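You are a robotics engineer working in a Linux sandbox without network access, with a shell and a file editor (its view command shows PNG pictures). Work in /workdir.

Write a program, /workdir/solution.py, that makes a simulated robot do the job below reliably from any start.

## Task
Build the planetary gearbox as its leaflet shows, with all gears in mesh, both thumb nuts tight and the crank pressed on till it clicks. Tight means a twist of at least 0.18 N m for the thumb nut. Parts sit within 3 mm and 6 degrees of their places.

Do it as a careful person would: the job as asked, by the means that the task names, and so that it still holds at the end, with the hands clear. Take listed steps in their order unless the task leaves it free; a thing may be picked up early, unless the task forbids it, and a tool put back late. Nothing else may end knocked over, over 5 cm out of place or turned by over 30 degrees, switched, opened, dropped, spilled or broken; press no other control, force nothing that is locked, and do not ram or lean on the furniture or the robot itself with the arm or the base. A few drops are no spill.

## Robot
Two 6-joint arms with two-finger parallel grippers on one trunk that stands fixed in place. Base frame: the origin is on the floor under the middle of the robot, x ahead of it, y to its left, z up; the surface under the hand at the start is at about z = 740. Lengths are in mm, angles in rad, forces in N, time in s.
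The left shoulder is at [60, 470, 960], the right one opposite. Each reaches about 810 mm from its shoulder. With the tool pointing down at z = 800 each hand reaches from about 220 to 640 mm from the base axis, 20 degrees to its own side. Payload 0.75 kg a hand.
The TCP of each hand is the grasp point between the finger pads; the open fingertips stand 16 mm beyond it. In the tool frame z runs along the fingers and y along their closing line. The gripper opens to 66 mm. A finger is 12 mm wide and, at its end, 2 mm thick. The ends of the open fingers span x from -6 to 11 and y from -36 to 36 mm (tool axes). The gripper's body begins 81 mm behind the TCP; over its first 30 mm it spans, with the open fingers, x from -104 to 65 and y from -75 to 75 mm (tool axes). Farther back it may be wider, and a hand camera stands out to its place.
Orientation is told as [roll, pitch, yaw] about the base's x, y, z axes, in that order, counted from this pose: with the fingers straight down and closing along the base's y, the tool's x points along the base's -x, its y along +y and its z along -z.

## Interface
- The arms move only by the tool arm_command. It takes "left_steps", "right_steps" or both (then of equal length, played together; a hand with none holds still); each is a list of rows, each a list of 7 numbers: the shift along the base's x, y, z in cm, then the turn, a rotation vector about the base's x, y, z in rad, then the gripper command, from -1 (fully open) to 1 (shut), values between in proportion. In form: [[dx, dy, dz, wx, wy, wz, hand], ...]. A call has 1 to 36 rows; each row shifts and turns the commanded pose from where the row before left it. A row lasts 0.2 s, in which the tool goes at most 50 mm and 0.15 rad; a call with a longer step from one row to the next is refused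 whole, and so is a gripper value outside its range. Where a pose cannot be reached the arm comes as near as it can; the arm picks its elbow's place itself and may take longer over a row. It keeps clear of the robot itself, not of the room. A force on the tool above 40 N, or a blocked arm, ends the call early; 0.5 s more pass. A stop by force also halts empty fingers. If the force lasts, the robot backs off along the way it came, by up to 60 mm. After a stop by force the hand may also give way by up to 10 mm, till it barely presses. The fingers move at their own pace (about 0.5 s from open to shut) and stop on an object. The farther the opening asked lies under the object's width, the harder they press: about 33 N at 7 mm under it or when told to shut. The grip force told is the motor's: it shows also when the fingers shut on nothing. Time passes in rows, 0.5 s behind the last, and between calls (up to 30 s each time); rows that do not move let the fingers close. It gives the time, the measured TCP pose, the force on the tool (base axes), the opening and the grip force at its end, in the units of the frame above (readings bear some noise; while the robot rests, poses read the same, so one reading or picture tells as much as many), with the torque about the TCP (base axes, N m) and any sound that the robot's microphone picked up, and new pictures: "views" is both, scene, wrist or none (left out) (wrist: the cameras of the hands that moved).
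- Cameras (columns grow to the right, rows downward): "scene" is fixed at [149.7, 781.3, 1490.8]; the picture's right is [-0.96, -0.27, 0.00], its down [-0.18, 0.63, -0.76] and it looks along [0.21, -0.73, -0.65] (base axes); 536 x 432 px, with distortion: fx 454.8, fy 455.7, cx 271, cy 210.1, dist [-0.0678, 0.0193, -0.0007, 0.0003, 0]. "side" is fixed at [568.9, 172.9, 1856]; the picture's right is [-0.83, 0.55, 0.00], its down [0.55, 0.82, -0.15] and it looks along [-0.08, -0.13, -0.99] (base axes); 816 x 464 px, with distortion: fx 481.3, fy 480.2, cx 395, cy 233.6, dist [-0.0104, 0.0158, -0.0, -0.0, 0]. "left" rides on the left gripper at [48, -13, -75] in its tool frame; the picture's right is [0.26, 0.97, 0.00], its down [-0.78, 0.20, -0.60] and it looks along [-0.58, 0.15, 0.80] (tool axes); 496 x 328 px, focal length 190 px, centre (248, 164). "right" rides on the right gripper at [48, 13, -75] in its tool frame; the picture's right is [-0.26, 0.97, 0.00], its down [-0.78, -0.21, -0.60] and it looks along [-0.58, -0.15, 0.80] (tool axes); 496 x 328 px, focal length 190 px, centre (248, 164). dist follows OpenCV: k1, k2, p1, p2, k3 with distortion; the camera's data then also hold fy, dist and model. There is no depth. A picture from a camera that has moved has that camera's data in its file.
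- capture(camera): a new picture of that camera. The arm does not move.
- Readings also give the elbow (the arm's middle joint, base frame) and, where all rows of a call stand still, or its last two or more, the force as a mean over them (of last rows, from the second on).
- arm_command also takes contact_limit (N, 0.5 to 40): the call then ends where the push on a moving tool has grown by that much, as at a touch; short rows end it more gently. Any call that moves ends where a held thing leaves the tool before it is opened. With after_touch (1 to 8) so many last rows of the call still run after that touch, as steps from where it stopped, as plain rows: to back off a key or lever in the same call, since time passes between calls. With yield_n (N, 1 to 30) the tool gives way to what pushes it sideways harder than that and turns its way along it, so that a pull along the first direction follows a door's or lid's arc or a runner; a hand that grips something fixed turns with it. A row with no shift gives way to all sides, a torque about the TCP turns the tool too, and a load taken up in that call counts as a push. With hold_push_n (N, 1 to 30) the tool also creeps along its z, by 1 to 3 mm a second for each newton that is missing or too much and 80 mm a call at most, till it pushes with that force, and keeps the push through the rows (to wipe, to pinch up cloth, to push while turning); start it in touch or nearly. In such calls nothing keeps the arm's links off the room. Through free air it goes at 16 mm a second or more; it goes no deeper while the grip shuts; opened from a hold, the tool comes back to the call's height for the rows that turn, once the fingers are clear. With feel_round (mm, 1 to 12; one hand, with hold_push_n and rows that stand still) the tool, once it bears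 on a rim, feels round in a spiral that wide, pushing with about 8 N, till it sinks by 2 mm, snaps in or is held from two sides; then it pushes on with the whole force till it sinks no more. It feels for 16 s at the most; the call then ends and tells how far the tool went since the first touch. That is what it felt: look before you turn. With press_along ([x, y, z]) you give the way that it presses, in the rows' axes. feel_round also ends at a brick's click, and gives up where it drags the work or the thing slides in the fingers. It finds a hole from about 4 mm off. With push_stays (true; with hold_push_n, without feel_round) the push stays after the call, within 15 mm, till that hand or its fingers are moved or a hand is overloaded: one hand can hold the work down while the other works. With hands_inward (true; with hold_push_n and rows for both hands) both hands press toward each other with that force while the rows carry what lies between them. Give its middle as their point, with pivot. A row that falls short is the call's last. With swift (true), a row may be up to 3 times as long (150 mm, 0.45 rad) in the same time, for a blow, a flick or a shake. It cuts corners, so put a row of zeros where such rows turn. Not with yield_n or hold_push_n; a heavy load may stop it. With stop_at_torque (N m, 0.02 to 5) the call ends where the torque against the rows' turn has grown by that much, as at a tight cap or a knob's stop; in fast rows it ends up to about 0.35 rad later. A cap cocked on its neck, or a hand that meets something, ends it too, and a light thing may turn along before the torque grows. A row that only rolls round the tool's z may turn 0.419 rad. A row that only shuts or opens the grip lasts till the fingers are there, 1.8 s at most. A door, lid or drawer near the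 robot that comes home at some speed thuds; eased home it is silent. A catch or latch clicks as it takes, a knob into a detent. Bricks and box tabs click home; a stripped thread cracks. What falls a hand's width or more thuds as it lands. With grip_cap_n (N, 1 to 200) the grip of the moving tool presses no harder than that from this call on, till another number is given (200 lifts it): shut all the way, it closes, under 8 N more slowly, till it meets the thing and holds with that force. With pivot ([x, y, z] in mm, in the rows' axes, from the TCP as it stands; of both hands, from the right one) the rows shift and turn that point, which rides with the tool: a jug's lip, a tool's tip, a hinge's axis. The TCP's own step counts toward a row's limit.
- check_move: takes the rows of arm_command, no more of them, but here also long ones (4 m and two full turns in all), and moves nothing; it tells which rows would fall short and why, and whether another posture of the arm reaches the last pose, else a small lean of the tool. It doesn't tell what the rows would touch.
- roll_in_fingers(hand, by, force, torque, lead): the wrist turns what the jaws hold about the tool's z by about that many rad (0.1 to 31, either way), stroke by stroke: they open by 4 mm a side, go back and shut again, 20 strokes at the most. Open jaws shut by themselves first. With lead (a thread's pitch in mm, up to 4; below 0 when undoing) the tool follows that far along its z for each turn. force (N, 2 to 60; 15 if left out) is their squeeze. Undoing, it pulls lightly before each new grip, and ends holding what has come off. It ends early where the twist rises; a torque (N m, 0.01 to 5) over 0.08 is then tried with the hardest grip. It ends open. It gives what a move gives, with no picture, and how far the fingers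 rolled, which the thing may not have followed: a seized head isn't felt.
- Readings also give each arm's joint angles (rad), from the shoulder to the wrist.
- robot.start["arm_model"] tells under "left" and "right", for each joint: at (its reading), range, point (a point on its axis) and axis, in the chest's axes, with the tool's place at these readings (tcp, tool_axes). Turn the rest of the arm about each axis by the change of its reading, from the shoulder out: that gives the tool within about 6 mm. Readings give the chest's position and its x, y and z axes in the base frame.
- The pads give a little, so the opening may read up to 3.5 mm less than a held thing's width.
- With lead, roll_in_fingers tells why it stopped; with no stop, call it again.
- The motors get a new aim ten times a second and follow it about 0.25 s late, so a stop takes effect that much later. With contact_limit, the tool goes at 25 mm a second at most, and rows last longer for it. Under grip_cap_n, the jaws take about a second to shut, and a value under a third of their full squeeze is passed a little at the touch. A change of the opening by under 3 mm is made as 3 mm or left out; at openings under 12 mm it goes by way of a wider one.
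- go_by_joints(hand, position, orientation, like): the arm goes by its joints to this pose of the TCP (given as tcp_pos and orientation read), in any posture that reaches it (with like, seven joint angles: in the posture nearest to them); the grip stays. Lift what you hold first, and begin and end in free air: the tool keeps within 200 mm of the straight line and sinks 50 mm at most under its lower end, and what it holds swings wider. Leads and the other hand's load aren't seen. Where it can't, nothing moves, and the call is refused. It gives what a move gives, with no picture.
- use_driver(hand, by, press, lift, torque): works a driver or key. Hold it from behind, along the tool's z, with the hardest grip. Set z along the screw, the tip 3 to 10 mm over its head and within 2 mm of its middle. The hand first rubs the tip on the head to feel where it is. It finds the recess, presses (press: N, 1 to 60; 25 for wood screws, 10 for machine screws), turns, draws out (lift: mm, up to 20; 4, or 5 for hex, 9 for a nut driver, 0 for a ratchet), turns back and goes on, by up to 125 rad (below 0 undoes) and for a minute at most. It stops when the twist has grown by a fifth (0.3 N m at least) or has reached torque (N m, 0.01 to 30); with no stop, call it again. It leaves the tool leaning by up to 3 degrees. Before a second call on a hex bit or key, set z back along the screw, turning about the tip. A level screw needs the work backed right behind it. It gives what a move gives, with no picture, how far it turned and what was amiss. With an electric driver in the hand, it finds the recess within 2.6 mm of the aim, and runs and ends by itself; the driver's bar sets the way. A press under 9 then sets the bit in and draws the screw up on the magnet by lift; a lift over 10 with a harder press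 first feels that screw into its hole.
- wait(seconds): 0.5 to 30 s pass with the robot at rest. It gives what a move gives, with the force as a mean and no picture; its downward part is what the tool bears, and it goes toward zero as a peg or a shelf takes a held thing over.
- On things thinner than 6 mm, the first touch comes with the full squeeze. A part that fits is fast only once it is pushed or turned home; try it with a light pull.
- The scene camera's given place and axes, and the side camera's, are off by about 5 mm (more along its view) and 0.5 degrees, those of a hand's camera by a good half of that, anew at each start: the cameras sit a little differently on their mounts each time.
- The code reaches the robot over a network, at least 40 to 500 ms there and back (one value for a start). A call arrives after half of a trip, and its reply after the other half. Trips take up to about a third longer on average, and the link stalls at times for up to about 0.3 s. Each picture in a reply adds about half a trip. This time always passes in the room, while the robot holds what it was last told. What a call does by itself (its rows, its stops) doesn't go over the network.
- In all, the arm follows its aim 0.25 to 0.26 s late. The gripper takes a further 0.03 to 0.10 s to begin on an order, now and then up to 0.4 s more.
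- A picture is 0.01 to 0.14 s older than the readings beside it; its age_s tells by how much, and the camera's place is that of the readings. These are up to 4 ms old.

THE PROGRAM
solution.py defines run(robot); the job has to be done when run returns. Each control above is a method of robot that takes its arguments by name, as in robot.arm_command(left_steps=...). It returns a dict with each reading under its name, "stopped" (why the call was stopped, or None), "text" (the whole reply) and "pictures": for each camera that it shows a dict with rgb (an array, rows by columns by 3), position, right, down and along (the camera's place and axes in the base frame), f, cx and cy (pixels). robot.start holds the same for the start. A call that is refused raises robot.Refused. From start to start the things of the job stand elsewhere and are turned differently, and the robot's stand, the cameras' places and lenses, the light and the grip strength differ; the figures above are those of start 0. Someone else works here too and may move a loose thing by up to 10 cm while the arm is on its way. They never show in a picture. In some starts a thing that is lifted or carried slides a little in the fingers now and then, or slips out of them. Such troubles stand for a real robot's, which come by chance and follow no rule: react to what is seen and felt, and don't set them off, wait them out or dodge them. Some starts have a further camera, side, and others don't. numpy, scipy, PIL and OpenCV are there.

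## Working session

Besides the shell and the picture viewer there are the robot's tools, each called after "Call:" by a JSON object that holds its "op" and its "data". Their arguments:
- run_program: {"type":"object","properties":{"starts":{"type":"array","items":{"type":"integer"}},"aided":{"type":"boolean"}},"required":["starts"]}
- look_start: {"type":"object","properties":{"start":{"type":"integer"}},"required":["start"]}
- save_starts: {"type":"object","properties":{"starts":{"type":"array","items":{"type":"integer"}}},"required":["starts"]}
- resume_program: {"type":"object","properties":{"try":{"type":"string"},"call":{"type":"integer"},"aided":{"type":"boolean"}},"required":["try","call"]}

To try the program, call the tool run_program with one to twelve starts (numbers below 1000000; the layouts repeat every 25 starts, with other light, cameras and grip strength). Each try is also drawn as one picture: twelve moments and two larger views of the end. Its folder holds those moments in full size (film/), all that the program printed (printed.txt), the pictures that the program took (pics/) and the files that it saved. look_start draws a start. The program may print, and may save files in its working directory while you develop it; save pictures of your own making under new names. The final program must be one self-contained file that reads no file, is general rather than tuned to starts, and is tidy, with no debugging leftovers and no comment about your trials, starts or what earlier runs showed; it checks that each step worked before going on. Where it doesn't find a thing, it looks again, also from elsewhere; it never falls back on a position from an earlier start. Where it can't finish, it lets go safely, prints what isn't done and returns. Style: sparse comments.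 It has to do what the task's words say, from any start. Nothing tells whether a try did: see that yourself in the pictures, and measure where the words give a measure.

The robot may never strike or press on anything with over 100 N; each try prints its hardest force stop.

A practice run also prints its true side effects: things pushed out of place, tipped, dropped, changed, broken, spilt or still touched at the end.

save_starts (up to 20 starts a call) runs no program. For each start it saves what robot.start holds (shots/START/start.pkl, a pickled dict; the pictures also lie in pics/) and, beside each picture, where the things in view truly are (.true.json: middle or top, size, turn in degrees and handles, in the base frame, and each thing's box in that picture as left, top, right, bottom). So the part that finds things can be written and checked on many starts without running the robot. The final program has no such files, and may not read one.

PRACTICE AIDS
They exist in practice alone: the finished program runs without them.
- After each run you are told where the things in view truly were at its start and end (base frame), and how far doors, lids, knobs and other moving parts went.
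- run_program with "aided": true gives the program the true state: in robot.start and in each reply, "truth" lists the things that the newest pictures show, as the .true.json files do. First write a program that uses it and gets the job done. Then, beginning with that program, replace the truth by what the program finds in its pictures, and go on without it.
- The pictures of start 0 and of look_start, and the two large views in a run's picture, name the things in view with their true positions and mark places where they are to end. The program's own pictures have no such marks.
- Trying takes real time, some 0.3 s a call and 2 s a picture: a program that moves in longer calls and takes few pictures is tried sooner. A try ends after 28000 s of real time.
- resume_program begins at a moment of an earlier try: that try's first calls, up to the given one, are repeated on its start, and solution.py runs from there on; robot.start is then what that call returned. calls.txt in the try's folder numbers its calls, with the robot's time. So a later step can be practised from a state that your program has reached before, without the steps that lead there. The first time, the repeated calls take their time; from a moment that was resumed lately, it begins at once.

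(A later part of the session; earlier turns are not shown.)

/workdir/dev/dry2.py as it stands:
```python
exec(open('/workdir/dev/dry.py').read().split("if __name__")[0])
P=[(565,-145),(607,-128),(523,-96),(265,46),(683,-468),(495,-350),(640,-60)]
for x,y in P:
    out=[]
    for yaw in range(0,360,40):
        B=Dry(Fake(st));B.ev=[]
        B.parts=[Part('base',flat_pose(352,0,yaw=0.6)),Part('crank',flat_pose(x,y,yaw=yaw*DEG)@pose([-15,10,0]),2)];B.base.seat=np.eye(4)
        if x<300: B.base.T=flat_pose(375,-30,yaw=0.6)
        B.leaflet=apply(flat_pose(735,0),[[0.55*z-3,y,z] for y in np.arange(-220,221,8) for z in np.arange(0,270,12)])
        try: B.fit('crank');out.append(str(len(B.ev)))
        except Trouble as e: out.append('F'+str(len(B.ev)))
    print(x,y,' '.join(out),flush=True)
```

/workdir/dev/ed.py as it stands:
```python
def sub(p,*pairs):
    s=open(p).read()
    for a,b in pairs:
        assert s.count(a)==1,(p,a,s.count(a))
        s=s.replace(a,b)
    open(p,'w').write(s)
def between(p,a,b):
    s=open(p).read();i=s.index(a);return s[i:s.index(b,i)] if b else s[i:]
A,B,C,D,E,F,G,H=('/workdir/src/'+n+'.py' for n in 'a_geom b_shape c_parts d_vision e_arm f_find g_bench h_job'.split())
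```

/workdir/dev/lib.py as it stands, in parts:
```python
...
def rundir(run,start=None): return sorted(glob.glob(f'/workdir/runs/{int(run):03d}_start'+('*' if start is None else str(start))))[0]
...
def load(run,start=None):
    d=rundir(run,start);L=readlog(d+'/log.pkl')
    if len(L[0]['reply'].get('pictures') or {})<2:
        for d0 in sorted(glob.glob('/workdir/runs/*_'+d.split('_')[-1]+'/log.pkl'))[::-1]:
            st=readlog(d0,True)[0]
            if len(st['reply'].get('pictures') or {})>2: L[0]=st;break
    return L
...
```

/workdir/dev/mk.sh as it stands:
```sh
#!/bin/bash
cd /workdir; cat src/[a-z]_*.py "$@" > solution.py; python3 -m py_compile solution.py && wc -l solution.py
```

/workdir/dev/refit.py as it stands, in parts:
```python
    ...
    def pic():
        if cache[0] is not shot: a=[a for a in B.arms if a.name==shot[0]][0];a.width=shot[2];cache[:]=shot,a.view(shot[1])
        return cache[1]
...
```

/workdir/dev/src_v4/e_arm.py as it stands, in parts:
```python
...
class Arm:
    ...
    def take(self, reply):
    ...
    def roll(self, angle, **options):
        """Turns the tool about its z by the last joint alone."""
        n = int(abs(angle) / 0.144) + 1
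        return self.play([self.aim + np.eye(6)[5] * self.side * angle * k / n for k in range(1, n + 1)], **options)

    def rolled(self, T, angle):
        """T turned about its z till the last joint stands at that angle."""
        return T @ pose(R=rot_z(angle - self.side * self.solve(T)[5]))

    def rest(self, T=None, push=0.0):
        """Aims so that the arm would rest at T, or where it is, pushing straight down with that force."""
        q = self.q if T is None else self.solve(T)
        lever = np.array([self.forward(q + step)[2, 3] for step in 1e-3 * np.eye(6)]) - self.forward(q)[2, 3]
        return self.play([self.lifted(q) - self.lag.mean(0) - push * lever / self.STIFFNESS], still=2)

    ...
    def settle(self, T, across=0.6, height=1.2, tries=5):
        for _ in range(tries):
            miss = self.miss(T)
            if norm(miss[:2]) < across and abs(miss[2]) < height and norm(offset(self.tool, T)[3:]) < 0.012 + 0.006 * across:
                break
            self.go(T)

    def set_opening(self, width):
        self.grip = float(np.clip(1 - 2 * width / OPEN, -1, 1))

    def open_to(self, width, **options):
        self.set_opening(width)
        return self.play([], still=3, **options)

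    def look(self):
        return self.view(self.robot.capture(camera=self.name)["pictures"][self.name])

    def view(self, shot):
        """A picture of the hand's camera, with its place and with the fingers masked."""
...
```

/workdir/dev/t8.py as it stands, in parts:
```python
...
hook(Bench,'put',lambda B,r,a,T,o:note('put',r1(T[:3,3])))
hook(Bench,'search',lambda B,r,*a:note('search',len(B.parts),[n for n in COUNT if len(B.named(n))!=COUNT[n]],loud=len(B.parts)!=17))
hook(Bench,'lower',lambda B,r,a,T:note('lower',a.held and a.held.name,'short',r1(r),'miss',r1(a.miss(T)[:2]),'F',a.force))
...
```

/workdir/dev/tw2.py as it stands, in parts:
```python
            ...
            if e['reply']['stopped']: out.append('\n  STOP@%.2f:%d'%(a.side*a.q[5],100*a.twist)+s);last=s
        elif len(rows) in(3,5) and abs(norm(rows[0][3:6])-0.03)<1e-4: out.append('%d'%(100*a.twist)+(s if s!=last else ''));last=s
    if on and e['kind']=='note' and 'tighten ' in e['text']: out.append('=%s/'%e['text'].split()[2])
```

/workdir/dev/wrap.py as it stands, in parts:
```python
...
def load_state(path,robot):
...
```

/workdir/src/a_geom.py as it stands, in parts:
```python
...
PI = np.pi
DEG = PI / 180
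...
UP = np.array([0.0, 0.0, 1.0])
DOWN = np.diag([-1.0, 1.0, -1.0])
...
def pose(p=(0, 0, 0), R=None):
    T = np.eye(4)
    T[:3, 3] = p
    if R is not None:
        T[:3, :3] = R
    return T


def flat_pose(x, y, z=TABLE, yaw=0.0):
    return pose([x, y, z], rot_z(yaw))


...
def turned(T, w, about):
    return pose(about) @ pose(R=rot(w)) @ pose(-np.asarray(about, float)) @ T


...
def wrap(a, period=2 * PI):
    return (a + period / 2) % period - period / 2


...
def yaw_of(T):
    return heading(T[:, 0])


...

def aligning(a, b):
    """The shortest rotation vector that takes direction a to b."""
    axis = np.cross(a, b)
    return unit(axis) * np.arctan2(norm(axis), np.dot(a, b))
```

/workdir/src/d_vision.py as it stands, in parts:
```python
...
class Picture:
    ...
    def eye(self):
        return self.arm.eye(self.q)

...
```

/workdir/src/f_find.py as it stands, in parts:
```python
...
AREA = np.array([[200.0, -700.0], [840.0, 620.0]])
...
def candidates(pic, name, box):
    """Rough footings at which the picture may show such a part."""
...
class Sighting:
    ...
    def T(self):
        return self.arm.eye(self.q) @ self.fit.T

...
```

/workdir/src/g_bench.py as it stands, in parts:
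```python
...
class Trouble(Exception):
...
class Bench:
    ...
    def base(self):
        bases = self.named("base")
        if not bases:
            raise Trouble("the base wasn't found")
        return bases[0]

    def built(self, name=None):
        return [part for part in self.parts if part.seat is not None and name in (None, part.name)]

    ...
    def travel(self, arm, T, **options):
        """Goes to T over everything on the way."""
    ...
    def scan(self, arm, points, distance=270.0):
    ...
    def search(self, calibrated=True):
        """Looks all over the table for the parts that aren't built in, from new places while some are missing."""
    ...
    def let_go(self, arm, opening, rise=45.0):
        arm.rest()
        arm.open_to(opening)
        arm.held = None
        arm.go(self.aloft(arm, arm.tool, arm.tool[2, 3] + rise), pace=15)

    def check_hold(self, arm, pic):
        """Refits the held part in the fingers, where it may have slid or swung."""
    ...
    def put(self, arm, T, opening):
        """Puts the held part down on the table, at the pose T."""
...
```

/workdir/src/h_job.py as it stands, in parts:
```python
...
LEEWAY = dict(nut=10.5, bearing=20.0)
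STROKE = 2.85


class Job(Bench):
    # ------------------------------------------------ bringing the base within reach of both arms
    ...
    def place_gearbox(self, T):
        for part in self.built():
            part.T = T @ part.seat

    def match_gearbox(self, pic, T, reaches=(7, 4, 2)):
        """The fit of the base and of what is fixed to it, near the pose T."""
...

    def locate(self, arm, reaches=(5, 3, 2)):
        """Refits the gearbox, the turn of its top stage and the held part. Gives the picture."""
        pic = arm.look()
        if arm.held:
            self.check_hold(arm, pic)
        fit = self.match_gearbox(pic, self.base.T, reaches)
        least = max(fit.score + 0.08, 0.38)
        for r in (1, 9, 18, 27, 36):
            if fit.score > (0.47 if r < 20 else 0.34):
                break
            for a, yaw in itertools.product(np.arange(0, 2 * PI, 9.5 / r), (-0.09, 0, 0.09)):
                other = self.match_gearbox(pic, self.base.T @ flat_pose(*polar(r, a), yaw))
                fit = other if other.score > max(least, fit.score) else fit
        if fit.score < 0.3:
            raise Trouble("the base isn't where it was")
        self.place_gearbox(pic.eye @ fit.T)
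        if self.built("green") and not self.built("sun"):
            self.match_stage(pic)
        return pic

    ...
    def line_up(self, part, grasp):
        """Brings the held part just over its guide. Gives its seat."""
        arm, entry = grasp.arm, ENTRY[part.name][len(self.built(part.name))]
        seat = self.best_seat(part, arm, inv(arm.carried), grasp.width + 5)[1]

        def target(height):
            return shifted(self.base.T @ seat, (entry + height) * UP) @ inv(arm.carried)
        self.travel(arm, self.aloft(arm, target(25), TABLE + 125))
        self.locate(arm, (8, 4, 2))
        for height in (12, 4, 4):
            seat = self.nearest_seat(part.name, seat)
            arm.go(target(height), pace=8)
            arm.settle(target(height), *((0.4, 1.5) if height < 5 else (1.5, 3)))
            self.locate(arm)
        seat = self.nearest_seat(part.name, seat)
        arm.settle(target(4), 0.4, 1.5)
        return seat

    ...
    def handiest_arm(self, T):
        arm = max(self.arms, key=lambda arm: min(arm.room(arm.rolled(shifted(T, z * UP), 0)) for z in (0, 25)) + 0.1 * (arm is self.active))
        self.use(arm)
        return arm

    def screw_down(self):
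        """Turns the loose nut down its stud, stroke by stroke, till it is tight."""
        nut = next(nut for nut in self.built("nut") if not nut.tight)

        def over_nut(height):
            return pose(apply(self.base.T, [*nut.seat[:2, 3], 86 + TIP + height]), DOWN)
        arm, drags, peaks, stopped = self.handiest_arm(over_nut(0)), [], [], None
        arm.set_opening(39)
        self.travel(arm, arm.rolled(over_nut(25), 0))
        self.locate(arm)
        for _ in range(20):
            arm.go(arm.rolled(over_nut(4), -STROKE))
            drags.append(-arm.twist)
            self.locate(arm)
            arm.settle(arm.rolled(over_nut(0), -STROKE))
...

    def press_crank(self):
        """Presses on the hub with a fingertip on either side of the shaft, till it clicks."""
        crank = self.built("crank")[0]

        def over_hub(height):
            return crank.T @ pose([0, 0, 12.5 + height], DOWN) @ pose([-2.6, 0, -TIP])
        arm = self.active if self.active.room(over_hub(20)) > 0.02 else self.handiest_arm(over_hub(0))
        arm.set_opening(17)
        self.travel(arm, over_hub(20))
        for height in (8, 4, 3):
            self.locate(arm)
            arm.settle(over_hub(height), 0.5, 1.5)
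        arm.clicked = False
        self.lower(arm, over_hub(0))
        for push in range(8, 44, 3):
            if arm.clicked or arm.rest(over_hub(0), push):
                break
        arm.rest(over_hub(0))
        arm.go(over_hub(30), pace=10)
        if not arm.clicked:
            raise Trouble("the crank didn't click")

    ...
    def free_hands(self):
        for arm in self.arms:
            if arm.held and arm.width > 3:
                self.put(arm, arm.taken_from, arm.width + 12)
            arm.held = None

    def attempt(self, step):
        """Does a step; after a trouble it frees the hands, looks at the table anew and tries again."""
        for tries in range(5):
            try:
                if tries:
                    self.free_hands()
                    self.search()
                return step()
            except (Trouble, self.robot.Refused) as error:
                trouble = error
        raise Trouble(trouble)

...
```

```bash
cd /workdir; cat > /tmp/t.py <<'EOF'
exec(open('/workdir/dev/refit.py').read().split("if __name__")[0])
def go(rs,state,a,b):
    d=rundir(*rs.split(':'));B=load_state(f'{d}/state{state}.pkl',None);f=open(d+'/log.pkl','rb');pickle.load(f);out=[];tb=None;t0=time.time()
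    while True:
        e=pickle.load(f)
        if e['kind']!='call' or e['n']<a: continue
        if e['n']>b: break
        if e['name']=='arm_command':
            for x in B.arms: x.take(e['reply'])
            continue
        arm=[x for x in B.arms if x.name==e['args']['camera']][0];arm.held=None;pic=arm.view(e['reply']['pictures'][arm.name])
        tr=[t for t in e['reply'].get('truth') or [] if t['name']=='gearbox base']
        box=np.clip([B.base.T[:2,3]-130,B.base.T[:2,3]+130],*AREA)
        for F,_,rough in candidates(pic,'base',box):
            fit=B.match_gearbox(pic,F,(10,5,2));T=pic.eye@fit.T
            out.append(f"{e['n']}:{rough:.2f}>{fit.score:.2f}/{fit.share:.2f}({T[0,3]:.0f},{T[1,3]:.0f},{wrap(yaw_of(T),PI)/DEG:.0f})")
        if tr: tb=tr[0]['centre'][:2],tr[0]['yaw']
    print(rs,len(B.built()),tb,'%.0fs'%(time.time()-t0),' '.join(out))
go('33:4',1201,1243,1284)
for rs,n in(('31:1',198),('31:3',344),('32:9',567)):
    s=max(k for k in (int(f.split('state')[-1][:-4]) for f in glob.glob(rundir(*rs.split(':'))+'/state*.pkl')) if k<n);go(rs,s,n-41,n)
EOF
python3 /tmp/t.py
```

```text
33:4 16 ([321.0, -43.0], 154.0) 2s 1261:0.50>0.15/0.21(341,-13,-26) 1263:0.72>0.17/0.34(342,-32,-11) 1282:0.50>0.09/0.30(366,-50,75) 1284:0.68>0.19/0.39(346,-35,6) 1284:0.55>0.09/0.40(316,-135,0)
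31:1 2 ([360.0, -6.0], -160.0) 1s 173:0.74>0.75/0.49(357,-8,20) 175:0.74>0.79/0.42(358,-7,20) 177:0.75>0.63/0.68(358,-7,20) 177:0.52>0.15/0.99(302,95,17) 194:0.58>0.86/0.40(358,-7,20) 196:0.94>0.90/0.56(358,-8,20) 196:0.47>0.22/0.98(395,-110,20) 198:1.14>0.79/0.95(359,-8,20) 198:0.45>0.22/0.83(389,-112,20)
31:3 5 ([345.0, 3.0], -129.0) 1s 319:0.54>0.28/0.43(353,-4,52) 321:0.62>0.50/0.65(352,2,52) 323:0.73>0.22/0.75(386,3,-41) 340:0.46>0.27/0.35(356,-5,59) 342:0.62>0.71/0.68(349,2,51) 344:0.98>0.74/0.83(350,2,51)
32:9 12 ([348.0, 4.0], -141.0) 2s 542:0.50>0.25/0.26(357,-17,38) 544:0.57>0.21/0.37(382,-7,-54) 546:0.55>0.57/0.40(352,-3,38) 546:0.48>0.08/0.59(320,88,-0) 563:0.49>0.15/0.25(353,14,-37) 565:0.56>0.09/0.49(362,-16,75) 567:0.82>0.58/0.60(350,-1,38)
```

```bash
cd /workdir; cat > /tmp/e.py <<'EOF'
exec(open('/workdir/dev/ed.py').read())
sub(H,(between(H,'    def locate(self','        if self.built("green") and not'),'''    def find_gearbox(self, pic, guesses, tries):
        """Places the gearbox by the picture, trying ever farther round the guesses while nothing fits well."""
        fit = max((self.match_gearbox(pic, T, (5, 3, 2)) for T in guesses), key=lambda fit: fit.score)
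        least = max(fit.score + 0.08, 0.38)
        for k, (shift, T) in enumerate(itertools.islice(itertools.product(SHIFTS, guesses), tries)):
            if fit.score > (0.47 if k < 60 else 0.36):
                break
            other = self.match_gearbox(pic, T @ shift)
            fit = other if other.score > max(least, fit.score) else fit
        if fit.score < 0.3:
            raise Trouble("the base isn't where it was")
        self.place_gearbox(pic.eye @ fit.T)

    def refind_gearbox(self):
        """Looks for the gearbox from farther off."""
        was = self.base.T
        pic = self.scan(self.handiest_arm(pose(was[:3, 3] + 100 * UP, DOWN)), [self.base.middle])[0]
        plates = [T for T, _, _ in candidates(pic, "base", np.clip([was[:2, 3] - 150, was[:2, 3] + 150], *AREA))]
        self.find_gearbox(pic, [was] + [flat_pose(*T[:2, 3], yaw=yaw_of(was) + wrap(yaw_of(T) - yaw_of(was), PI)) for T in plates], 1500)

    def locate(self, arm, guesses=()):
        """Refits the gearbox, the turn of its top stage and the held part. Gives the picture."""
        pic = arm.look()
        if arm.held:
            self.check_hold(arm, pic)
        self.find_gearbox(pic, [self.base.T, *guesses], 300)
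'''),
('self.locate(arm, (8, 4, 2))','self.locate(arm)'),
('''STROKE = 2.85
''','''STROKE = 2.85
# Small moves of the gearbox to try when it isn't seen at its place, the least first.
SHIFTS = [flat_pose(9 * x, 9 * y, 0, 0.1 * turn) for x, y, turn in sorted(itertools.product(range(-6, 7), repeat=3), key=norm)]
'''),
(between(H,'        arm, drags, peaks, stopped =','    def press_crank'),'''        arm, drags, peaks, stopped, guesses = self.handiest_arm(over_nut(0)), [], [], None, []
        arm.set_opening(39)
        self.travel(arm, arm.rolled(over_nut(25), 0))
        self.locate(arm)
        for _ in range(22):
            arm.go(arm.rolled(over_nut(4), -STROKE))
            drags.append(-arm.twist)
            self.locate(arm, guesses)
            arm.settle(arm.rolled(over_nut(0), -STROKE))
            arm.rest(arm.rolled(over_nut(0), -STROKE))
            arm.open_to(0)
            if abs(arm.width - 24.5) > 4:
                self.let_go(arm, 39)
                raise Trouble("the nut wasn't gripped")
            if stopped:
                peaks.append(self.tighten(arm, np.mean(drags)))
                guesses = [turned(self.base.T, -a * DEG * UP, nut.T[:3, 3]) for a in (7, 14, 21, 28, 35)]
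                if max(peaks) > max(TWIST - 0.02 * len(peaks), 0.21):
                    nut.tight = True
                    self.let_go(arm, 39, 20)
                    self.locate(arm, guesses)
                    return
            if not stopped or peaks[-1] < 0.06:
                stopped = arm.roll(STROKE - arm.side * arm.q[5], still=0, stop_at_torque=0.12)
            self.let_go(arm, 39, 4)
        raise Trouble("the nut doesn't get tight")

    @staticmethod
    def tighten(arm, drag):
        """Turns on in small steps while the twist grows, bearing down so that the base stays put.
        Gives the most twist that the nut took."""
        arm.rest(push=9)
        twists, means = [], [0.0]
        while max(means) < TWIST and np.argmax(means) + 10 > len(twists) < 60:
            arm.roll(0.03)
            twists.append(arm.twist - drag)
            means.append(sum(twists[-4:]) / 4)
        return max(means)

'''),
('STROKE = 2.85\n','STROKE = 2.85\n# The twist to aim for, with a margin for its noisy reading.\nTWIST = 0.3\n'),
('''                    self.free_hands()
                    self.search()''','''                    self.free_hands()
                    if len(self.built()) > 1:
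                        self.refind_gearbox()
                    self.search()'''))
sub('/workdir/dev/tw2.py',('len(rows) in(3,5)','len(rows) in(2,3,5)'))
EOF
python3 /tmp/e.py; cat > dev/cfg.py <<'EOF'
RESUME[0]='/workdir/runs/032_start5/state%d.pkl'
Job.put_area=np.array([[245.,-450],[640,380]])
EOF
grep STEP runs/032_start5/notes.txt | tail -6; grep STEP runs/032_start9/notes.txt | tail -6
```

```text
[665] STEP 15 the nut
[700] STEP 16 tightening a nut
[832] STEP 17 the nut
[892] STEP 18 tightening a nut
[1037] STEP 19 the crank
[1104] STEP 20 pressing the crank on
[630] STEP 15 the nut
[671] STEP 16 tightening a nut
[802] STEP 17 the nut
[858] STEP 18 tightening a nut
[1013] STEP 19 the crank
[1076] STEP 20 pressing the crank on
```

```bash
cd /workdir; python3 - <<'EOF'
exec(open('/workdir/dev/ed.py').read())
sub(H,('''        while max(means) < TWIST and np.argmax(means) + 10 > len(twists) < 60:
            arm.roll(0.03)
            twists.append(arm.twist - drag)
            means.append(sum(twists[-4:]) / 4)
''','''        for step in range(60):
            arm.roll(0.03)
            twists.append(arm.twist - drag)
            means.append(sum(twists[-4:]) / 4)
            if means[-1] > TWIST or step > np.argmax(means) + 8:
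                break
'''))
EOF
dev/mk.sh dev/wrap.py dev/t8.py; python3 dev/dry2.py; df -h /workdir | tail -1; du -sh runs
```

```text
1872 solution.py
/dev/vda        252G  4.6G   77G   6% /
2.9G	runs
Traceback (most recent call last):
  File "/workdir/dev/dry2.py", line 10, in <module>
    try: B.fit('crank');out.append(str(len(B.ev)))
         ~~~~~^^^^^^^^^
  File "<string>", line 10, in fit
  File "<string>", line 1476, in fetch
  File "<string>", line 1488, in tip_up
  File "<string>", line 1286, in plan_move
  File "<string>", line 1264, in spots
  File "<string>", line 1263, in cell
TypeError: 'NoneType' object is not subscriptable
```

```bash
cd /workdir; sed -i 's/B=Dry(Fake(st));B.ev=\[\]$/B=Dry(Fake(st));B.ev=[];B.put_area=np.array([[245.,-450],[640,380]])/' dev/dry2.py; time python3 dev/dry2.py
```

```text
565 -145 2 3 3 3 3 3 2 2 2
607 -128 3 3 4 4 3 3 3 2 2
523 -96 2 3 3 3 3 3 2 2 2
265 46 2 2 2 2 2 2 2 2 2
683 -468 3 3 3 3 3 3 2 2 2
495 -350 2 2 2 2 2 2 2 2 2
640 -60 F0 3 F0 3 F0 3 F0 F0 2
real	1m41.993s
user	1m42.067s
sys	0m0.108s
```

Call:
{"op": "run_program", "data": {"starts": [6,10,11,12,13,14,22,24], "aided": true}}

```text
start 6: the program crashed; ended at 80 s after 49 calls; force stops 0; side effects: none; picture: runs/034_start6/film.png
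truly, at the start (base frame, mm): gearbox base middle [469.0, 34.0, 786.0], turned 11.0 degrees; thrust bearing middle [603.0, 61.0, 744.0], turned 5.0 degrees; pulley carrier middle [398.0, -134.0, 755.0], turned 174.0 degrees; geared carrier middle [613.0, -68.0, 756.0], turned 177.0 degrees; ring gear middle [535.0, 243.0, 750.0], turned -112.0 degrees; ring gear middle [358.0, 308.0, 750.0], turned 59.0 degrees; planet gear middle [598.0, -213.0, 747.0], turned 159.0 degrees; planet gear middle [487.0, -387.0, 747.0], turned 42.0 degrees; planet gear middle [416.0, -298.0, 747.0], turned -13.0 degrees; planet gear middle [484.0, -310.0, 747.0], turned -107.0 degrees; planet gear middle [325.0, -45.0, 747.0], turned -59.0 degrees; planet gear middle [313.0, -275.0, 747.0], turned -115.0 degrees; sun gear middle [286.0, -141.0, 758.0], turned -179.0 degrees; bridge bar middle [299.0, 74.0, 744.0], turned 61.0 degrees; thumb nut middle [542.0, 425.0, 747.0], turned -100.0 degrees; thumb nut middle [386.0, 150.0, 747.0], turned 92.0 degrees
truly, at the end (base frame, mm): gearbox base middle [469.0, 34.0, 786.0], turned 11.0 degrees; thrust bearing middle [603.0, 61.0, 744.0], turned 5.0 degrees; pulley carrier middle [398.0, -134.0, 755.0], turned 174.0 degrees; geared carrier middle [613.0, -68.0, 756.0], turned 177.0 degrees; ring gear middle [535.0, 243.0, 750.0], turned -112.0 degrees; ring gear middle [358.0, 308.0, 750.0], turned 59.0 degrees; planet gear middle [598.0, -213.0, 747.0], turned 159.0 degrees; planet gear middle [487.0, -387.0, 747.0], turned 42.0 degrees; planet gear middle [416.0, -298.0, 747.0], turned -13.0 degrees; planet gear middle [484.0, -310.0, 747.0], turned -107.0 degrees; planet gear middle [325.0, -45.0, 747.0], turned -59.0 degrees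; planet gear middle [313.0, -275.0, 747.0], turned -115.0 degrees; sun gear middle [286.0, -141.0, 758.0], turned -179.0 degrees; bridge bar middle [299.0, 74.0, 744.0], turned 61.0 degrees; thumb nut middle [542.0, 425.0, 747.0], turned -100.0 degrees; thumb nut middle [386.0, 150.0, 747.0], turned 92.0 degrees

Traceback (most recent call last):
  File "solution.py", line 1866, in run
    note('STEP',k,to_do[k][0]);job.attempt(to_do[k][1]);DEBUG[0]=True;job.k=k+1;save_state(job)
                               ~~~~~~~~~~~^^^^^^^^^^^^^
  File "solution.py", line 1724, in attempt
    return step()
  File "solution.py", line 1118, in survey
    pics = self.search(calibrated=False)
  File "solution.py", line 1823, in g
    if after: after(self,r,*a,**k)
              ~~~~~^^^^^^^^^^^^^^^
TypeError: <lambda>() got an unexpected keyword argument 'calibrated'

start 10: the program crashed; ended at 72 s after 49 calls; force stops 0; side effects: none; picture: runs/034_start10/film.png
truly, at the start (base frame, mm): gearbox base middle [484.0, -113.0, 786.0], turned -112.0 degrees; thrust bearing middle [646.0, -181.0, 744.0], turned -25.0 degrees; pulley carrier middle [422.0, -352.0, 755.0], turned 173.0 degrees; geared carrier middle [319.0, -258.0, 756.0], turned -41.0 degrees; ring gear middle [575.0, 127.0, 750.0], turned -96.0 degrees; ring gear middle [389.0, 129.0, 750.0], turned -128.0 degrees; planet gear middle [680.0, -370.0, 747.0], turned 4.0 degrees; planet gear middle [661.0, -468.0, 747.0], turned 4.0 degrees; planet gear middle [644.0, -65.0, 747.0], turned -90.0 degrees; planet gear middle [381.0, -463.0, 747.0], turned -178.0 degrees; planet gear middle [285.0, -356.0, 747.0], turned -144.0 degrees; planet gear middle [540.0, -470.0, 747.0], turned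 -38.0 degrees; sun gear middle [350.0, -393.0, 758.0], turned -97.0 degrees; bridge bar middle [367.0, -107.0, 744.0], turned -92.0 degrees; thumb nut middle [309.0, 250.0, 747.0], turned 22.0 degrees; thumb nut middle [591.0, 255.0, 747.0], turned 21.0 degrees
truly, at the end (base frame, mm): gearbox base middle [484.0, -113.0, 786.0], turned -112.0 degrees; thrust bearing middle [646.0, -181.0, 744.0], turned -25.0 degrees; pulley carrier middle [422.0, -352.0, 755.0], turned 173.0 degrees; geared carrier middle [319.0, -258.0, 756.0], turned -41.0 degrees; ring gear middle [575.0, 127.0, 750.0], turned -96.0 degrees; ring gear middle [389.0, 129.0, 750.0], turned -128.0 degrees; planet gear middle [680.0, -370.0, 747.0], turned 4.0 degrees; planet gear middle [661.0, -468.0, 747.0], turned 4.0 degrees; planet gear middle [644.0, -65.0, 747.0], turned -90.0 degrees; planet gear middle [381.0, -463.0, 747.0], turned -178.0 degrees; planet gear middle [285.0, -356.0, 747.0], turned -144.0 degrees; planet gear middle [540.0, -470.0, 747.0], turned -38.0 degrees; sun gear middle [350.0, -393.0, 758.0], turned -97.0 degrees; bridge bar middle [367.0, -107.0, 744.0], turned -92.0 degrees; thumb nut middle [309.0, 250.0, 747.0], turned 22.0 degrees; thumb nut middle [591.0, 255.0, 747.0], turned 21.0 degrees

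Traceback (most recent call last):
  File "solution.py", line 1866, in run
    note('STEP',k,to_do[k][0]);job.attempt(to_do[k][1]);DEBUG[0]=True;job.k=k+1;save_state(job)
                               ~~~~~~~~~~~^^^^^^^^^^^^^
  File "solution.py", line 1724, in attempt
    return step()
  File "solution.py", line 1118, in survey
    pics = self.search(calibrated=False)
  File "solution.py", line 1823, in g
    if after: after(self,r,*a,**k)
              ~~~~~^^^^^^^^^^^^^^^
TypeError: <lambda>() got an unexpected keyword argument 'calibrated'

start 11: the program crashed; ended at 80 s after 49 calls; force stops 0; side effects: none; picture: runs/034_start11/film.png
truly, at the start (base frame, mm): gearbox base middle [554.0, 56.0, 786.0], turned 32.0 degrees; thrust bearing middle [430.0, -152.0, 744.0], turned -105.0 degrees; pulley carrier middle [568.0, -250.0, 755.0], turned 147.0 degrees; geared carrier middle [304.0, -303.0, 756.0], turned -87.0 degrees; ring gear middle [540.0, 322.0, 750.0], turned 71.0 degrees; ring gear middle [365.0, 288.0, 750.0], turned 72.0 degrees; planet gear middle [310.0, -94.0, 747.0], turned 106.0 degrees; planet gear middle [413.0, -386.0, 747.0], turned 69.0 degrees; planet gear middle [586.0, -141.0, 747.0], turned -120.0 degrees; planet gear middle [439.0, -81.0, 747.0], turned 100.0 degrees; planet gear middle [546.0, -337.0, 747.0], turned 11.0 degrees; planet gear middle [381.0, -231.0, 747.0], turned 23.0 degrees; sun gear middle [340.0, -158.0, 758.0], turned 89.0 degrees; bridge bar middle [339.0, 114.0, 744.0], turned -44.0 degrees; thumb nut middle [522.0, 175.0, 747.0], turned -81.0 degrees; thumb nut middle [378.0, 414.0, 747.0], turned -114.0 degrees
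truly, at the end (base frame, mm): gearbox base middle [554.0, 56.0, 786.0], turned 32.0 degrees; thrust bearing middle [430.0, -152.0, 744.0], turned -105.0 degrees; pulley carrier middle [568.0, -250.0, 755.0], turned 147.0 degrees; geared carrier middle [304.0, -303.0, 756.0], turned -87.0 degrees; ring gear middle [540.0, 322.0, 750.0], turned 71.0 degrees; ring gear middle [365.0, 288.0, 750.0], turned 72.0 degrees; planet gear middle [310.0, -94.0, 747.0], turned 106.0 degrees; planet gear middle [413.0, -386.0, 747.0], turned 69.0 degrees; planet gear middle [586.0, -141.0, 747.0], turned -120.0 degrees; planet gear middle [439.0, -81.0, 747.0], turned 100.0 degrees; planet gear middle [546.0, -337.0, 747.0], turned 11.0 degrees; planet gear middle [381.0, -231.0, 747.0], turned 23.0 degrees; sun gear middle [340.0, -158.0, 758.0], turned 89.0 degrees; bridge bar middle [339.0, 114.0, 744.0], turned -44.0 degrees; thumb nut middle [522.0, 175.0, 747.0], turned -81.0 degrees; thumb nut middle [378.0, 414.0, 747.0], turned -114.0 degrees

Traceback (most recent call last):
  File "solution.py", line 1866, in run
    note('STEP',k,to_do[k][0]);job.attempt(to_do[k][1]);DEBUG[0]=True;job.k=k+1;save_state(job)
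                               ~~~~~~~~~~~^^^^^^^^^^^^^
  File "solution.py", line 1724, in attempt
    return step()
  File "solution.py", line 1118, in survey
    pics = self.search(calibrated=False)
  File "solution.py", line 1823, in g
    if after: after(self,r,*a,**k)
              ~~~~~^^^^^^^^^^^^^^^
TypeError: <lambda>() got an unexpected keyword argument 'calibrated'

start 12: the program crashed; ended at 72 s after 49 calls; force stops 0; side effects: none; picture: runs/034_start12/film.png
truly, at the start (base frame, mm): gearbox base middle [600.0, 101.0, 786.0], turned 1.0 degrees; thrust bearing middle [503.0, -72.0, 744.0], turned -177.0 degrees; pulley carrier middle [585.0, -187.0, 755.0], turned -34.0 degrees; geared carrier middle [331.0, 51.0, 756.0], turned 97.0 degrees; ring gear middle [560.0, 379.0, 750.0], turned -179.0 degrees; ring gear middle [449.0, 245.0, 750.0], turned -1.0 degrees; planet gear middle [542.0, -285.0, 747.0], turned -37.0 degrees; planet gear middle [613.0, -280.0, 747.0], turned 127.0 degrees; planet gear middle [587.0, -40.0, 747.0], turned -99.0 degrees; planet gear middle [459.0, -189.0, 747.0], turned -51.0 degrees; planet gear middle [351.0, -69.0, 747.0], turned -115.0 degrees; planet gear middle [419.0, -326.0, 747.0], turned 38.0 degrees; sun gear middle [341.0, -265.0, 758.0], turned -86.0 degrees; bridge bar middle [426.0, 53.0, 744.0], turned -73.0 degrees; thumb nut middle [387.0, 487.0, 747.0], turned -59.0 degrees; thumb nut middle [455.0, 421.0, 747.0], turned -138.0 degrees
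truly, at the end (base frame, mm): gearbox base middle [600.0, 101.0, 786.0], turned 1.0 degrees; thrust bearing middle [503.0, -72.0, 744.0], turned -177.0 degrees; pulley carrier middle [585.0, -187.0, 755.0], turned -34.0 degrees; geared carrier middle [331.0, 51.0, 756.0], turned 97.0 degrees; ring gear middle [560.0, 379.0, 750.0], turned -179.0 degrees; ring gear middle [449.0, 245.0, 750.0], turned -1.0 degrees; planet gear middle [542.0, -285.0, 747.0], turned -37.0 degrees; planet gear middle [613.0, -280.0, 747.0], turned 127.0 degrees; planet gear middle [587.0, -40.0, 747.0], turned -99.0 degrees; planet gear middle [459.0, -189.0, 747.0], turned -51.0 degrees; planet gear middle [351.0, -69.0, 747.0], turned -115.0 degrees; planet gear middle [419.0, -326.0, 747.0], turned 38.0 degrees; sun gear middle [341.0, -265.0, 758.0], turned -86.0 degrees; bridge bar middle [426.0, 53.0, 744.0], turned -73.0 degrees; thumb nut middle [387.0, 487.0, 747.0], turned -59.0 degrees; thumb nut middle [455.0, 421.0, 747.0], turned -138.0 degrees

Traceback (most recent call last):
  File "solution.py", line 1866, in run
    note('STEP',k,to_do[k][0]);job.attempt(to_do[k][1]);DEBUG[0]=True;job.k=k+1;save_state(job)
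                               ~~~~~~~~~~~^^^^^^^^^^^^^
  File "solution.py", line 1724, in attempt
    return step()
  File "solution.py", line 1118, in survey
    pics = self.search(calibrated=False)
  File "solution.py", line 1823, in g
    if after: after(self,r,*a,**k)
              ~~~~~^^^^^^^^^^^^^^^
TypeError: <lambda>() got an unexpected keyword argument 'calibrated'

start 13: the program crashed; ended at 88 s after 49 calls; force stops 0; side effects: none; picture: runs/034_start13/film.png
truly, at the start (base frame, mm): gearbox base middle [413.0, 14.0, 786.0], turned 82.0 degrees; thrust bearing middle [542.0, -314.0, 744.0], turned 108.0 degrees; pulley carrier middle [587.0, -77.0, 755.0], turned -160.0 degrees; geared carrier middle [647.0, -373.0, 756.0], turned 57.0 degrees; ring gear middle [533.0, 231.0, 750.0], turned -115.0 degrees; ring gear middle [356.0, 192.0, 750.0], turned -10.0 degrees; planet gear middle [572.0, -260.0, 747.0], turned 17.0 degrees; planet gear middle [406.0, -216.0, 747.0], turned -60.0 degrees; planet gear middle [380.0, -352.0, 747.0], turned 99.0 degrees; planet gear middle [338.0, -183.0, 747.0], turned -160.0 degrees; planet gear middle [473.0, -159.0, 747.0], turned -129.0 degrees; planet gear middle [313.0, -265.0, 747.0], turned -156.0 degrees; sun gear middle [586.0, -189.0, 758.0], turned 72.0 degrees; bridge bar middle [307.0, 22.0, 744.0], turned -86.0 degrees; thumb nut middle [612.0, 24.0, 747.0], turned 153.0 degrees; thumb nut middle [347.0, 371.0, 747.0], turned -120.0 degrees
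truly, at the end (base frame, mm): gearbox base middle [413.0, 14.0, 786.0], turned 82.0 degrees; thrust bearing middle [542.0, -314.0, 744.0], turned 108.0 degrees; pulley carrier middle [587.0, -77.0, 755.0], turned -160.0 degrees; geared carrier middle [647.0, -373.0, 756.0], turned 57.0 degrees; ring gear middle [533.0, 231.0, 750.0], turned -115.0 degrees; ring gear middle [356.0, 192.0, 750.0], turned -10.0 degrees; planet gear middle [572.0, -260.0, 747.0], turned 17.0 degrees; planet gear middle [406.0, -216.0, 747.0], turned -60.0 degrees; planet gear middle [380.0, -352.0, 747.0], turned 99.0 degrees; planet gear middle [338.0, -183.0, 747.0], turned -160.0 degrees; planet gear middle [473.0, -159.0, 747.0], turned -129.0 degrees; planet gear middle [313.0, -265.0, 747.0], turned -156.0 degrees; sun gear middle [586.0, -189.0, 758.0], turned 72.0 degrees; bridge bar middle [307.0, 22.0, 744.0], turned -86.0 degrees; thumb nut middle [612.0, 24.0, 747.0], turned 153.0 degrees; thumb nut middle [347.0, 371.0, 747.0], turned -120.0 degrees

Traceback (most recent call last):
  File "solution.py", line 1866, in run
    note('STEP',k,to_do[k][0]);job.attempt(to_do[k][1]);DEBUG[0]=True;job.k=k+1;save_state(job)
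                               ~~~~~~~~~~~^^^^^^^^^^^^^
  File "solution.py", line 1724, in attempt
    return step()
  File "solution.py", line 1118, in survey
    pics = self.search(calibrated=False)
  File "solution.py", line 1823, in g
    if after: after(self,r,*a,**k)
              ~~~~~^^^^^^^^^^^^^^^
TypeError: <lambda>() got an unexpected keyword argument 'calibrated'

start 14: the program crashed; ended at 87 s after 49 calls; force stops 0; side effects: none; picture: runs/034_start14/film.png
truly, at the start (base frame, mm): gearbox base middle [558.0, -30.0, 786.0], turned 124.0 degrees; thrust bearing middle [466.0, -232.0, 744.0], turned 67.0 degrees; pulley carrier middle [544.0, -204.0, 755.0], turned 49.0 degrees; geared carrier middle [288.0, -14.0, 756.0], turned 134.0 degrees; ring gear middle [550.0, 182.0, 750.0], turned -88.0 degrees; ring gear middle [367.0, 166.0, 750.0], turned 6.0 degrees; planet gear middle [329.0, -243.0, 747.0], turned -105.0 degrees; planet gear middle [426.0, -346.0, 747.0], turned -101.0 degrees; planet gear middle [483.0, -306.0, 747.0], turned 106.0 degrees; planet gear middle [729.0, -318.0, 747.0], turned 6.0 degrees; planet gear middle [309.0, -376.0, 747.0], turned 61.0 degrees; planet gear middle [426.0, -400.0, 747.0], turned 2.0 degrees; sun gear middle [408.0, -169.0, 758.0], turned -158.0 degrees; bridge bar middle [396.0, -3.0, 744.0], turned 90.0 degrees; thumb nut middle [412.0, 267.0, 747.0], turned -61.0 degrees; thumb nut middle [594.0, 288.0, 747.0], turned 158.0 degrees
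truly, at the end (base frame, mm): gearbox base middle [558.0, -30.0, 786.0], turned 124.0 degrees; thrust bearing middle [466.0, -232.0, 744.0], turned 67.0 degrees; pulley carrier middle [544.0, -204.0, 755.0], turned 49.0 degrees; geared carrier middle [288.0, -14.0, 756.0], turned 134.0 degrees; ring gear middle [550.0, 182.0, 750.0], turned -88.0 degrees; ring gear middle [367.0, 166.0, 750.0], turned 6.0 degrees; planet gear middle [329.0, -243.0, 747.0], turned -105.0 degrees; planet gear middle [426.0, -346.0, 747.0], turned -101.0 degrees; planet gear middle [483.0, -306.0, 747.0], turned 106.0 degrees; planet gear middle [729.0, -318.0, 747.0], turned 6.0 degrees; planet gear middle [309.0, -376.0, 747.0], turned 61.0 degrees; planet gear middle [426.0, -400.0, 747.0], turned 2.0 degrees; sun gear middle [408.0, -169.0, 758.0], turned -158.0 degrees; bridge bar middle [396.0, -3.0, 744.0], turned 90.0 degrees; thumb nut middle [412.0, 267.0, 747.0], turned -61.0 degrees; thumb nut middle [594.0, 288.0, 747.0], turned 158.0 degrees

Traceback (most recent call last):
  File "solution.py", line 1866, in run
    note('STEP',k,to_do[k][0]);job.attempt(to_do[k][1]);DEBUG[0]=True;job.k=k+1;save_state(job)
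                               ~~~~~~~~~~~^^^^^^^^^^^^^
  File "solution.py", line 1724, in attempt
    return step()
  File "solution.py", line 1118, in survey
    pics = self.search(calibrated=False)
  File "solution.py", line 1823, in g
    if after: after(self,r,*a,**k)
              ~~~~~^^^^^^^^^^^^^^^
TypeError: <lambda>() got an unexpected keyword argument 'calibrated'

start 22: the program crashed; ended at 77 s after 49 calls; force stops 0; side effects: none; picture: runs/034_start22/film.png
truly, at the start (base frame, mm): gearbox base middle [523.0, -102.0, 786.0], turned 78.0 degrees; thrust bearing middle [401.0, -251.0, 744.0], turned -135.0 degrees; pulley carrier middle [637.0, -304.0, 755.0], turned 104.0 degrees; geared carrier middle [483.0, -259.0, 756.0], turned 61.0 degrees; ring gear middle [607.0, 174.0, 750.0], turned -91.0 degrees; ring gear middle [398.0, 122.0, 750.0], turned 0.0 degrees; planet gear middle [714.0, -474.0, 747.0], turned -53.0 degrees; planet gear middle [427.0, -459.0, 747.0], turned 48.0 degrees; planet gear middle [392.0, -339.0, 747.0], turned 119.0 degrees; planet gear middle [339.0, -438.0, 747.0], turned 19.0 degrees; planet gear middle [650.0, -160.0, 747.0], turned -159.0 degrees; planet gear middle [362.0, -191.0, 747.0], turned -86.0 degrees; sun gear middle [733.0, -291.0, 758.0], turned -85.0 degrees; bridge bar middle [374.0, -51.0, 744.0], turned -90.0 degrees; thumb nut middle [622.0, 287.0, 747.0], turned -60.0 degrees; thumb nut middle [505.0, 270.0, 747.0], turned 82.0 degrees
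truly, at the end (base frame, mm): gearbox base middle [523.0, -102.0, 786.0], turned 78.0 degrees; thrust bearing middle [401.0, -251.0, 744.0], turned -135.0 degrees; pulley carrier middle [637.0, -304.0, 755.0], turned 104.0 degrees; geared carrier middle [483.0, -259.0, 756.0], turned 61.0 degrees; ring gear middle [607.0, 174.0, 750.0], turned -91.0 degrees; ring gear middle [398.0, 122.0, 750.0], turned 0.0 degrees; planet gear middle [714.0, -474.0, 747.0], turned -53.0 degrees; planet gear middle [427.0, -459.0, 747.0], turned 48.0 degrees; planet gear middle [392.0, -339.0, 747.0], turned 119.0 degrees; planet gear middle [339.0, -438.0, 747.0], turned 19.0 degrees; planet gear middle [650.0, -160.0, 747.0], turned -159.0 degrees; planet gear middle [362.0, -191.0, 747.0], turned -86.0 degrees; sun gear middle [733.0, -291.0, 758.0], turned -85.0 degrees; bridge bar middle [374.0, -51.0, 744.0], turned -90.0 degrees; thumb nut middle [622.0, 287.0, 747.0], turned -60.0 degrees; thumb nut middle [505.0, 270.0, 747.0], turned 82.0 degrees

Traceback (most recent call last):
  File "solution.py", line 1866, in run
    note('STEP',k,to_do[k][0]);job.attempt(to_do[k][1]);DEBUG[0]=True;job.k=k+1;save_state(job)
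                               ~~~~~~~~~~~^^^^^^^^^^^^^
  File "solution.py", line 1724, in attempt
    return step()
  File "solution.py", line 1118, in survey
    pics = self.search(calibrated=False)
  File "solution.py", line 1823, in g
    if after: after(self,r,*a,**k)
              ~~~~~^^^^^^^^^^^^^^^
TypeError: <lambda>() got an unexpected keyword argument 'calibrated'

start 24: the program crashed; ended at 88 s after 49 calls; force stops 0; side effects: none; picture: runs/034_start24/film.png
truly, at the start (base frame, mm): gearbox base middle [617.0, 36.0, 786.0], turned 168.0 degrees; thrust bearing middle [424.0, -60.0, 744.0], turned 24.0 degrees; pulley carrier middle [756.0, -325.0, 755.0], turned -53.0 degrees; geared carrier middle [474.0, -154.0, 756.0], turned 9.0 degrees; ring gear middle [646.0, 209.0, 750.0], turned 24.0 degrees; ring gear middle [461.0, 202.0, 750.0], turned -4.0 degrees; planet gear middle [691.0, -169.0, 747.0], turned -167.0 degrees; planet gear middle [358.0, -91.0, 747.0], turned -120.0 degrees; planet gear middle [490.0, -334.0, 747.0], turned -67.0 degrees; planet gear middle [567.0, -284.0, 747.0], turned -101.0 degrees; planet gear middle [546.0, -96.0, 747.0], turned -167.0 degrees; planet gear middle [483.0, 64.0, 747.0], turned 73.0 degrees; sun gear middle [314.0, -162.0, 758.0], turned 93.0 degrees; bridge bar middle [374.0, 46.0, 744.0], turned 142.0 degrees; thumb nut middle [652.0, 375.0, 747.0], turned -136.0 degrees; thumb nut middle [520.0, 383.0, 747.0], turned 174.0 degrees
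truly, at the end (base frame, mm): gearbox base middle [617.0, 36.0, 786.0], turned 168.0 degrees; thrust bearing middle [424.0, -60.0, 744.0], turned 24.0 degrees; pulley carrier middle [756.0, -325.0, 755.0], turned -53.0 degrees; geared carrier middle [474.0, -154.0, 756.0], turned 9.0 degrees; ring gear middle [646.0, 209.0, 750.0], turned 24.0 degrees; ring gear middle [461.0, 202.0, 750.0], turned -4.0 degrees; planet gear middle [691.0, -169.0, 747.0], turned -167.0 degrees; planet gear middle [358.0, -91.0, 747.0], turned -120.0 degrees; planet gear middle [490.0, -334.0, 747.0], turned -67.0 degrees; planet gear middle [567.0, -284.0, 747.0], turned -101.0 degrees; planet gear middle [546.0, -96.0, 747.0], turned -167.0 degrees; planet gear middle [483.0, 64.0, 747.0], turned 73.0 degrees; sun gear middle [314.0, -162.0, 758.0], turned 93.0 degrees; bridge bar middle [374.0, 46.0, 744.0], turned 142.0 degrees; thumb nut middle [652.0, 375.0, 747.0], turned -136.0 degrees; thumb nut middle [520.0, 383.0, 747.0], turned 174.0 degrees

Traceback (most recent call last):
  File "solution.py", line 1866, in run
    note('STEP',k,to_do[k][0]);job.attempt(to_do[k][1]);DEBUG[0]=True;job.k=k+1;save_state(job)
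                               ~~~~~~~~~~~^^^^^^^^^^^^^
  File "solution.py", line 1724, in attempt
    return step()
  File "solution.py", line 1118, in survey
    pics = self.search(calibrated=False)
  File "solution.py", line 1823, in g
    if after: after(self,r,*a,**k)
              ~~~~~^^^^^^^^^^^^^^^
TypeError: <lambda>() got an unexpected keyword argument 'calibrated'
```

```bash
cd /workdir; sed -i "s/lambda B,r,\*a:note('search'/lambda B,r,*a,**k:note('search'/" dev/t8.py; rm -rf runs/034_*; cat > dev/names.py <<'EOF'
import ast,builtins,sys,re
s=open('/workdir/solution.py').read();t=ast.parse(s)
D=set(dir(builtins))
for n in ast.walk(t):
    if isinstance(n,(ast.FunctionDef,ast.ClassDef)): D.add(n.name)
    if isinstance(n,ast.Name) and not isinstance(n.ctx,ast.Load): D.add(n.id)
    if isinstance(n,ast.arg): D.add(n.arg)
    if isinstance(n,ast.alias): D.add((n.asname or n.name).split('.')[0])
    if isinstance(n,ast.ExceptHandler) and n.name: D.add(n.name)
print('undefined',{n.id for n in ast.walk(t) if isinstance(n,ast.Name) and n.id not in D})
A={n.attr for n in ast.walk(t) if isinstance(n,ast.Attribute) and not isinstance(n.ctx,ast.Load)}|D
print('attrs',{n.attr for n in ast.walk(t) if isinstance(n,ast.Attribute) and isinstance(n.value,ast.Name) and n.value.id in('self','arm','part','grasp','pic','job') and n.attr not in A})
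print('unused',[n for n in (D|A)-set(dir(builtins)) if len(re.findall(r'\b'+n+r'\b',s))==1])
EOF
dev/mk.sh; python3 dev/names.py; dev/mk.sh dev/wrap.py dev/t8.py
```

```text
1746 solution.py
undefined set()
attrs set()
unused ['aligning', 'run']
1872 solution.py
```

```bash
cd /workdir; python3 - <<'EOF'
exec(open('/workdir/dev/ed.py').read())
sub(A,('''

'''+between(A,'def aligning',None),''))
EOF
tail -4 src/a_geom.py; head -5 src/b_shape.py; dev/mk.sh dev/wrap.py dev/t8.py
```

```text
def polar(r, a):
    return np.array([r * np.cos(a), r * np.sin(a), 0.0])

# ---------------------------------------------------------------- shapes

class Shape:
    """A part made of upright cylinders (x, y, r, z0, z1), convex blocks and bores.
1865 solution.py
```

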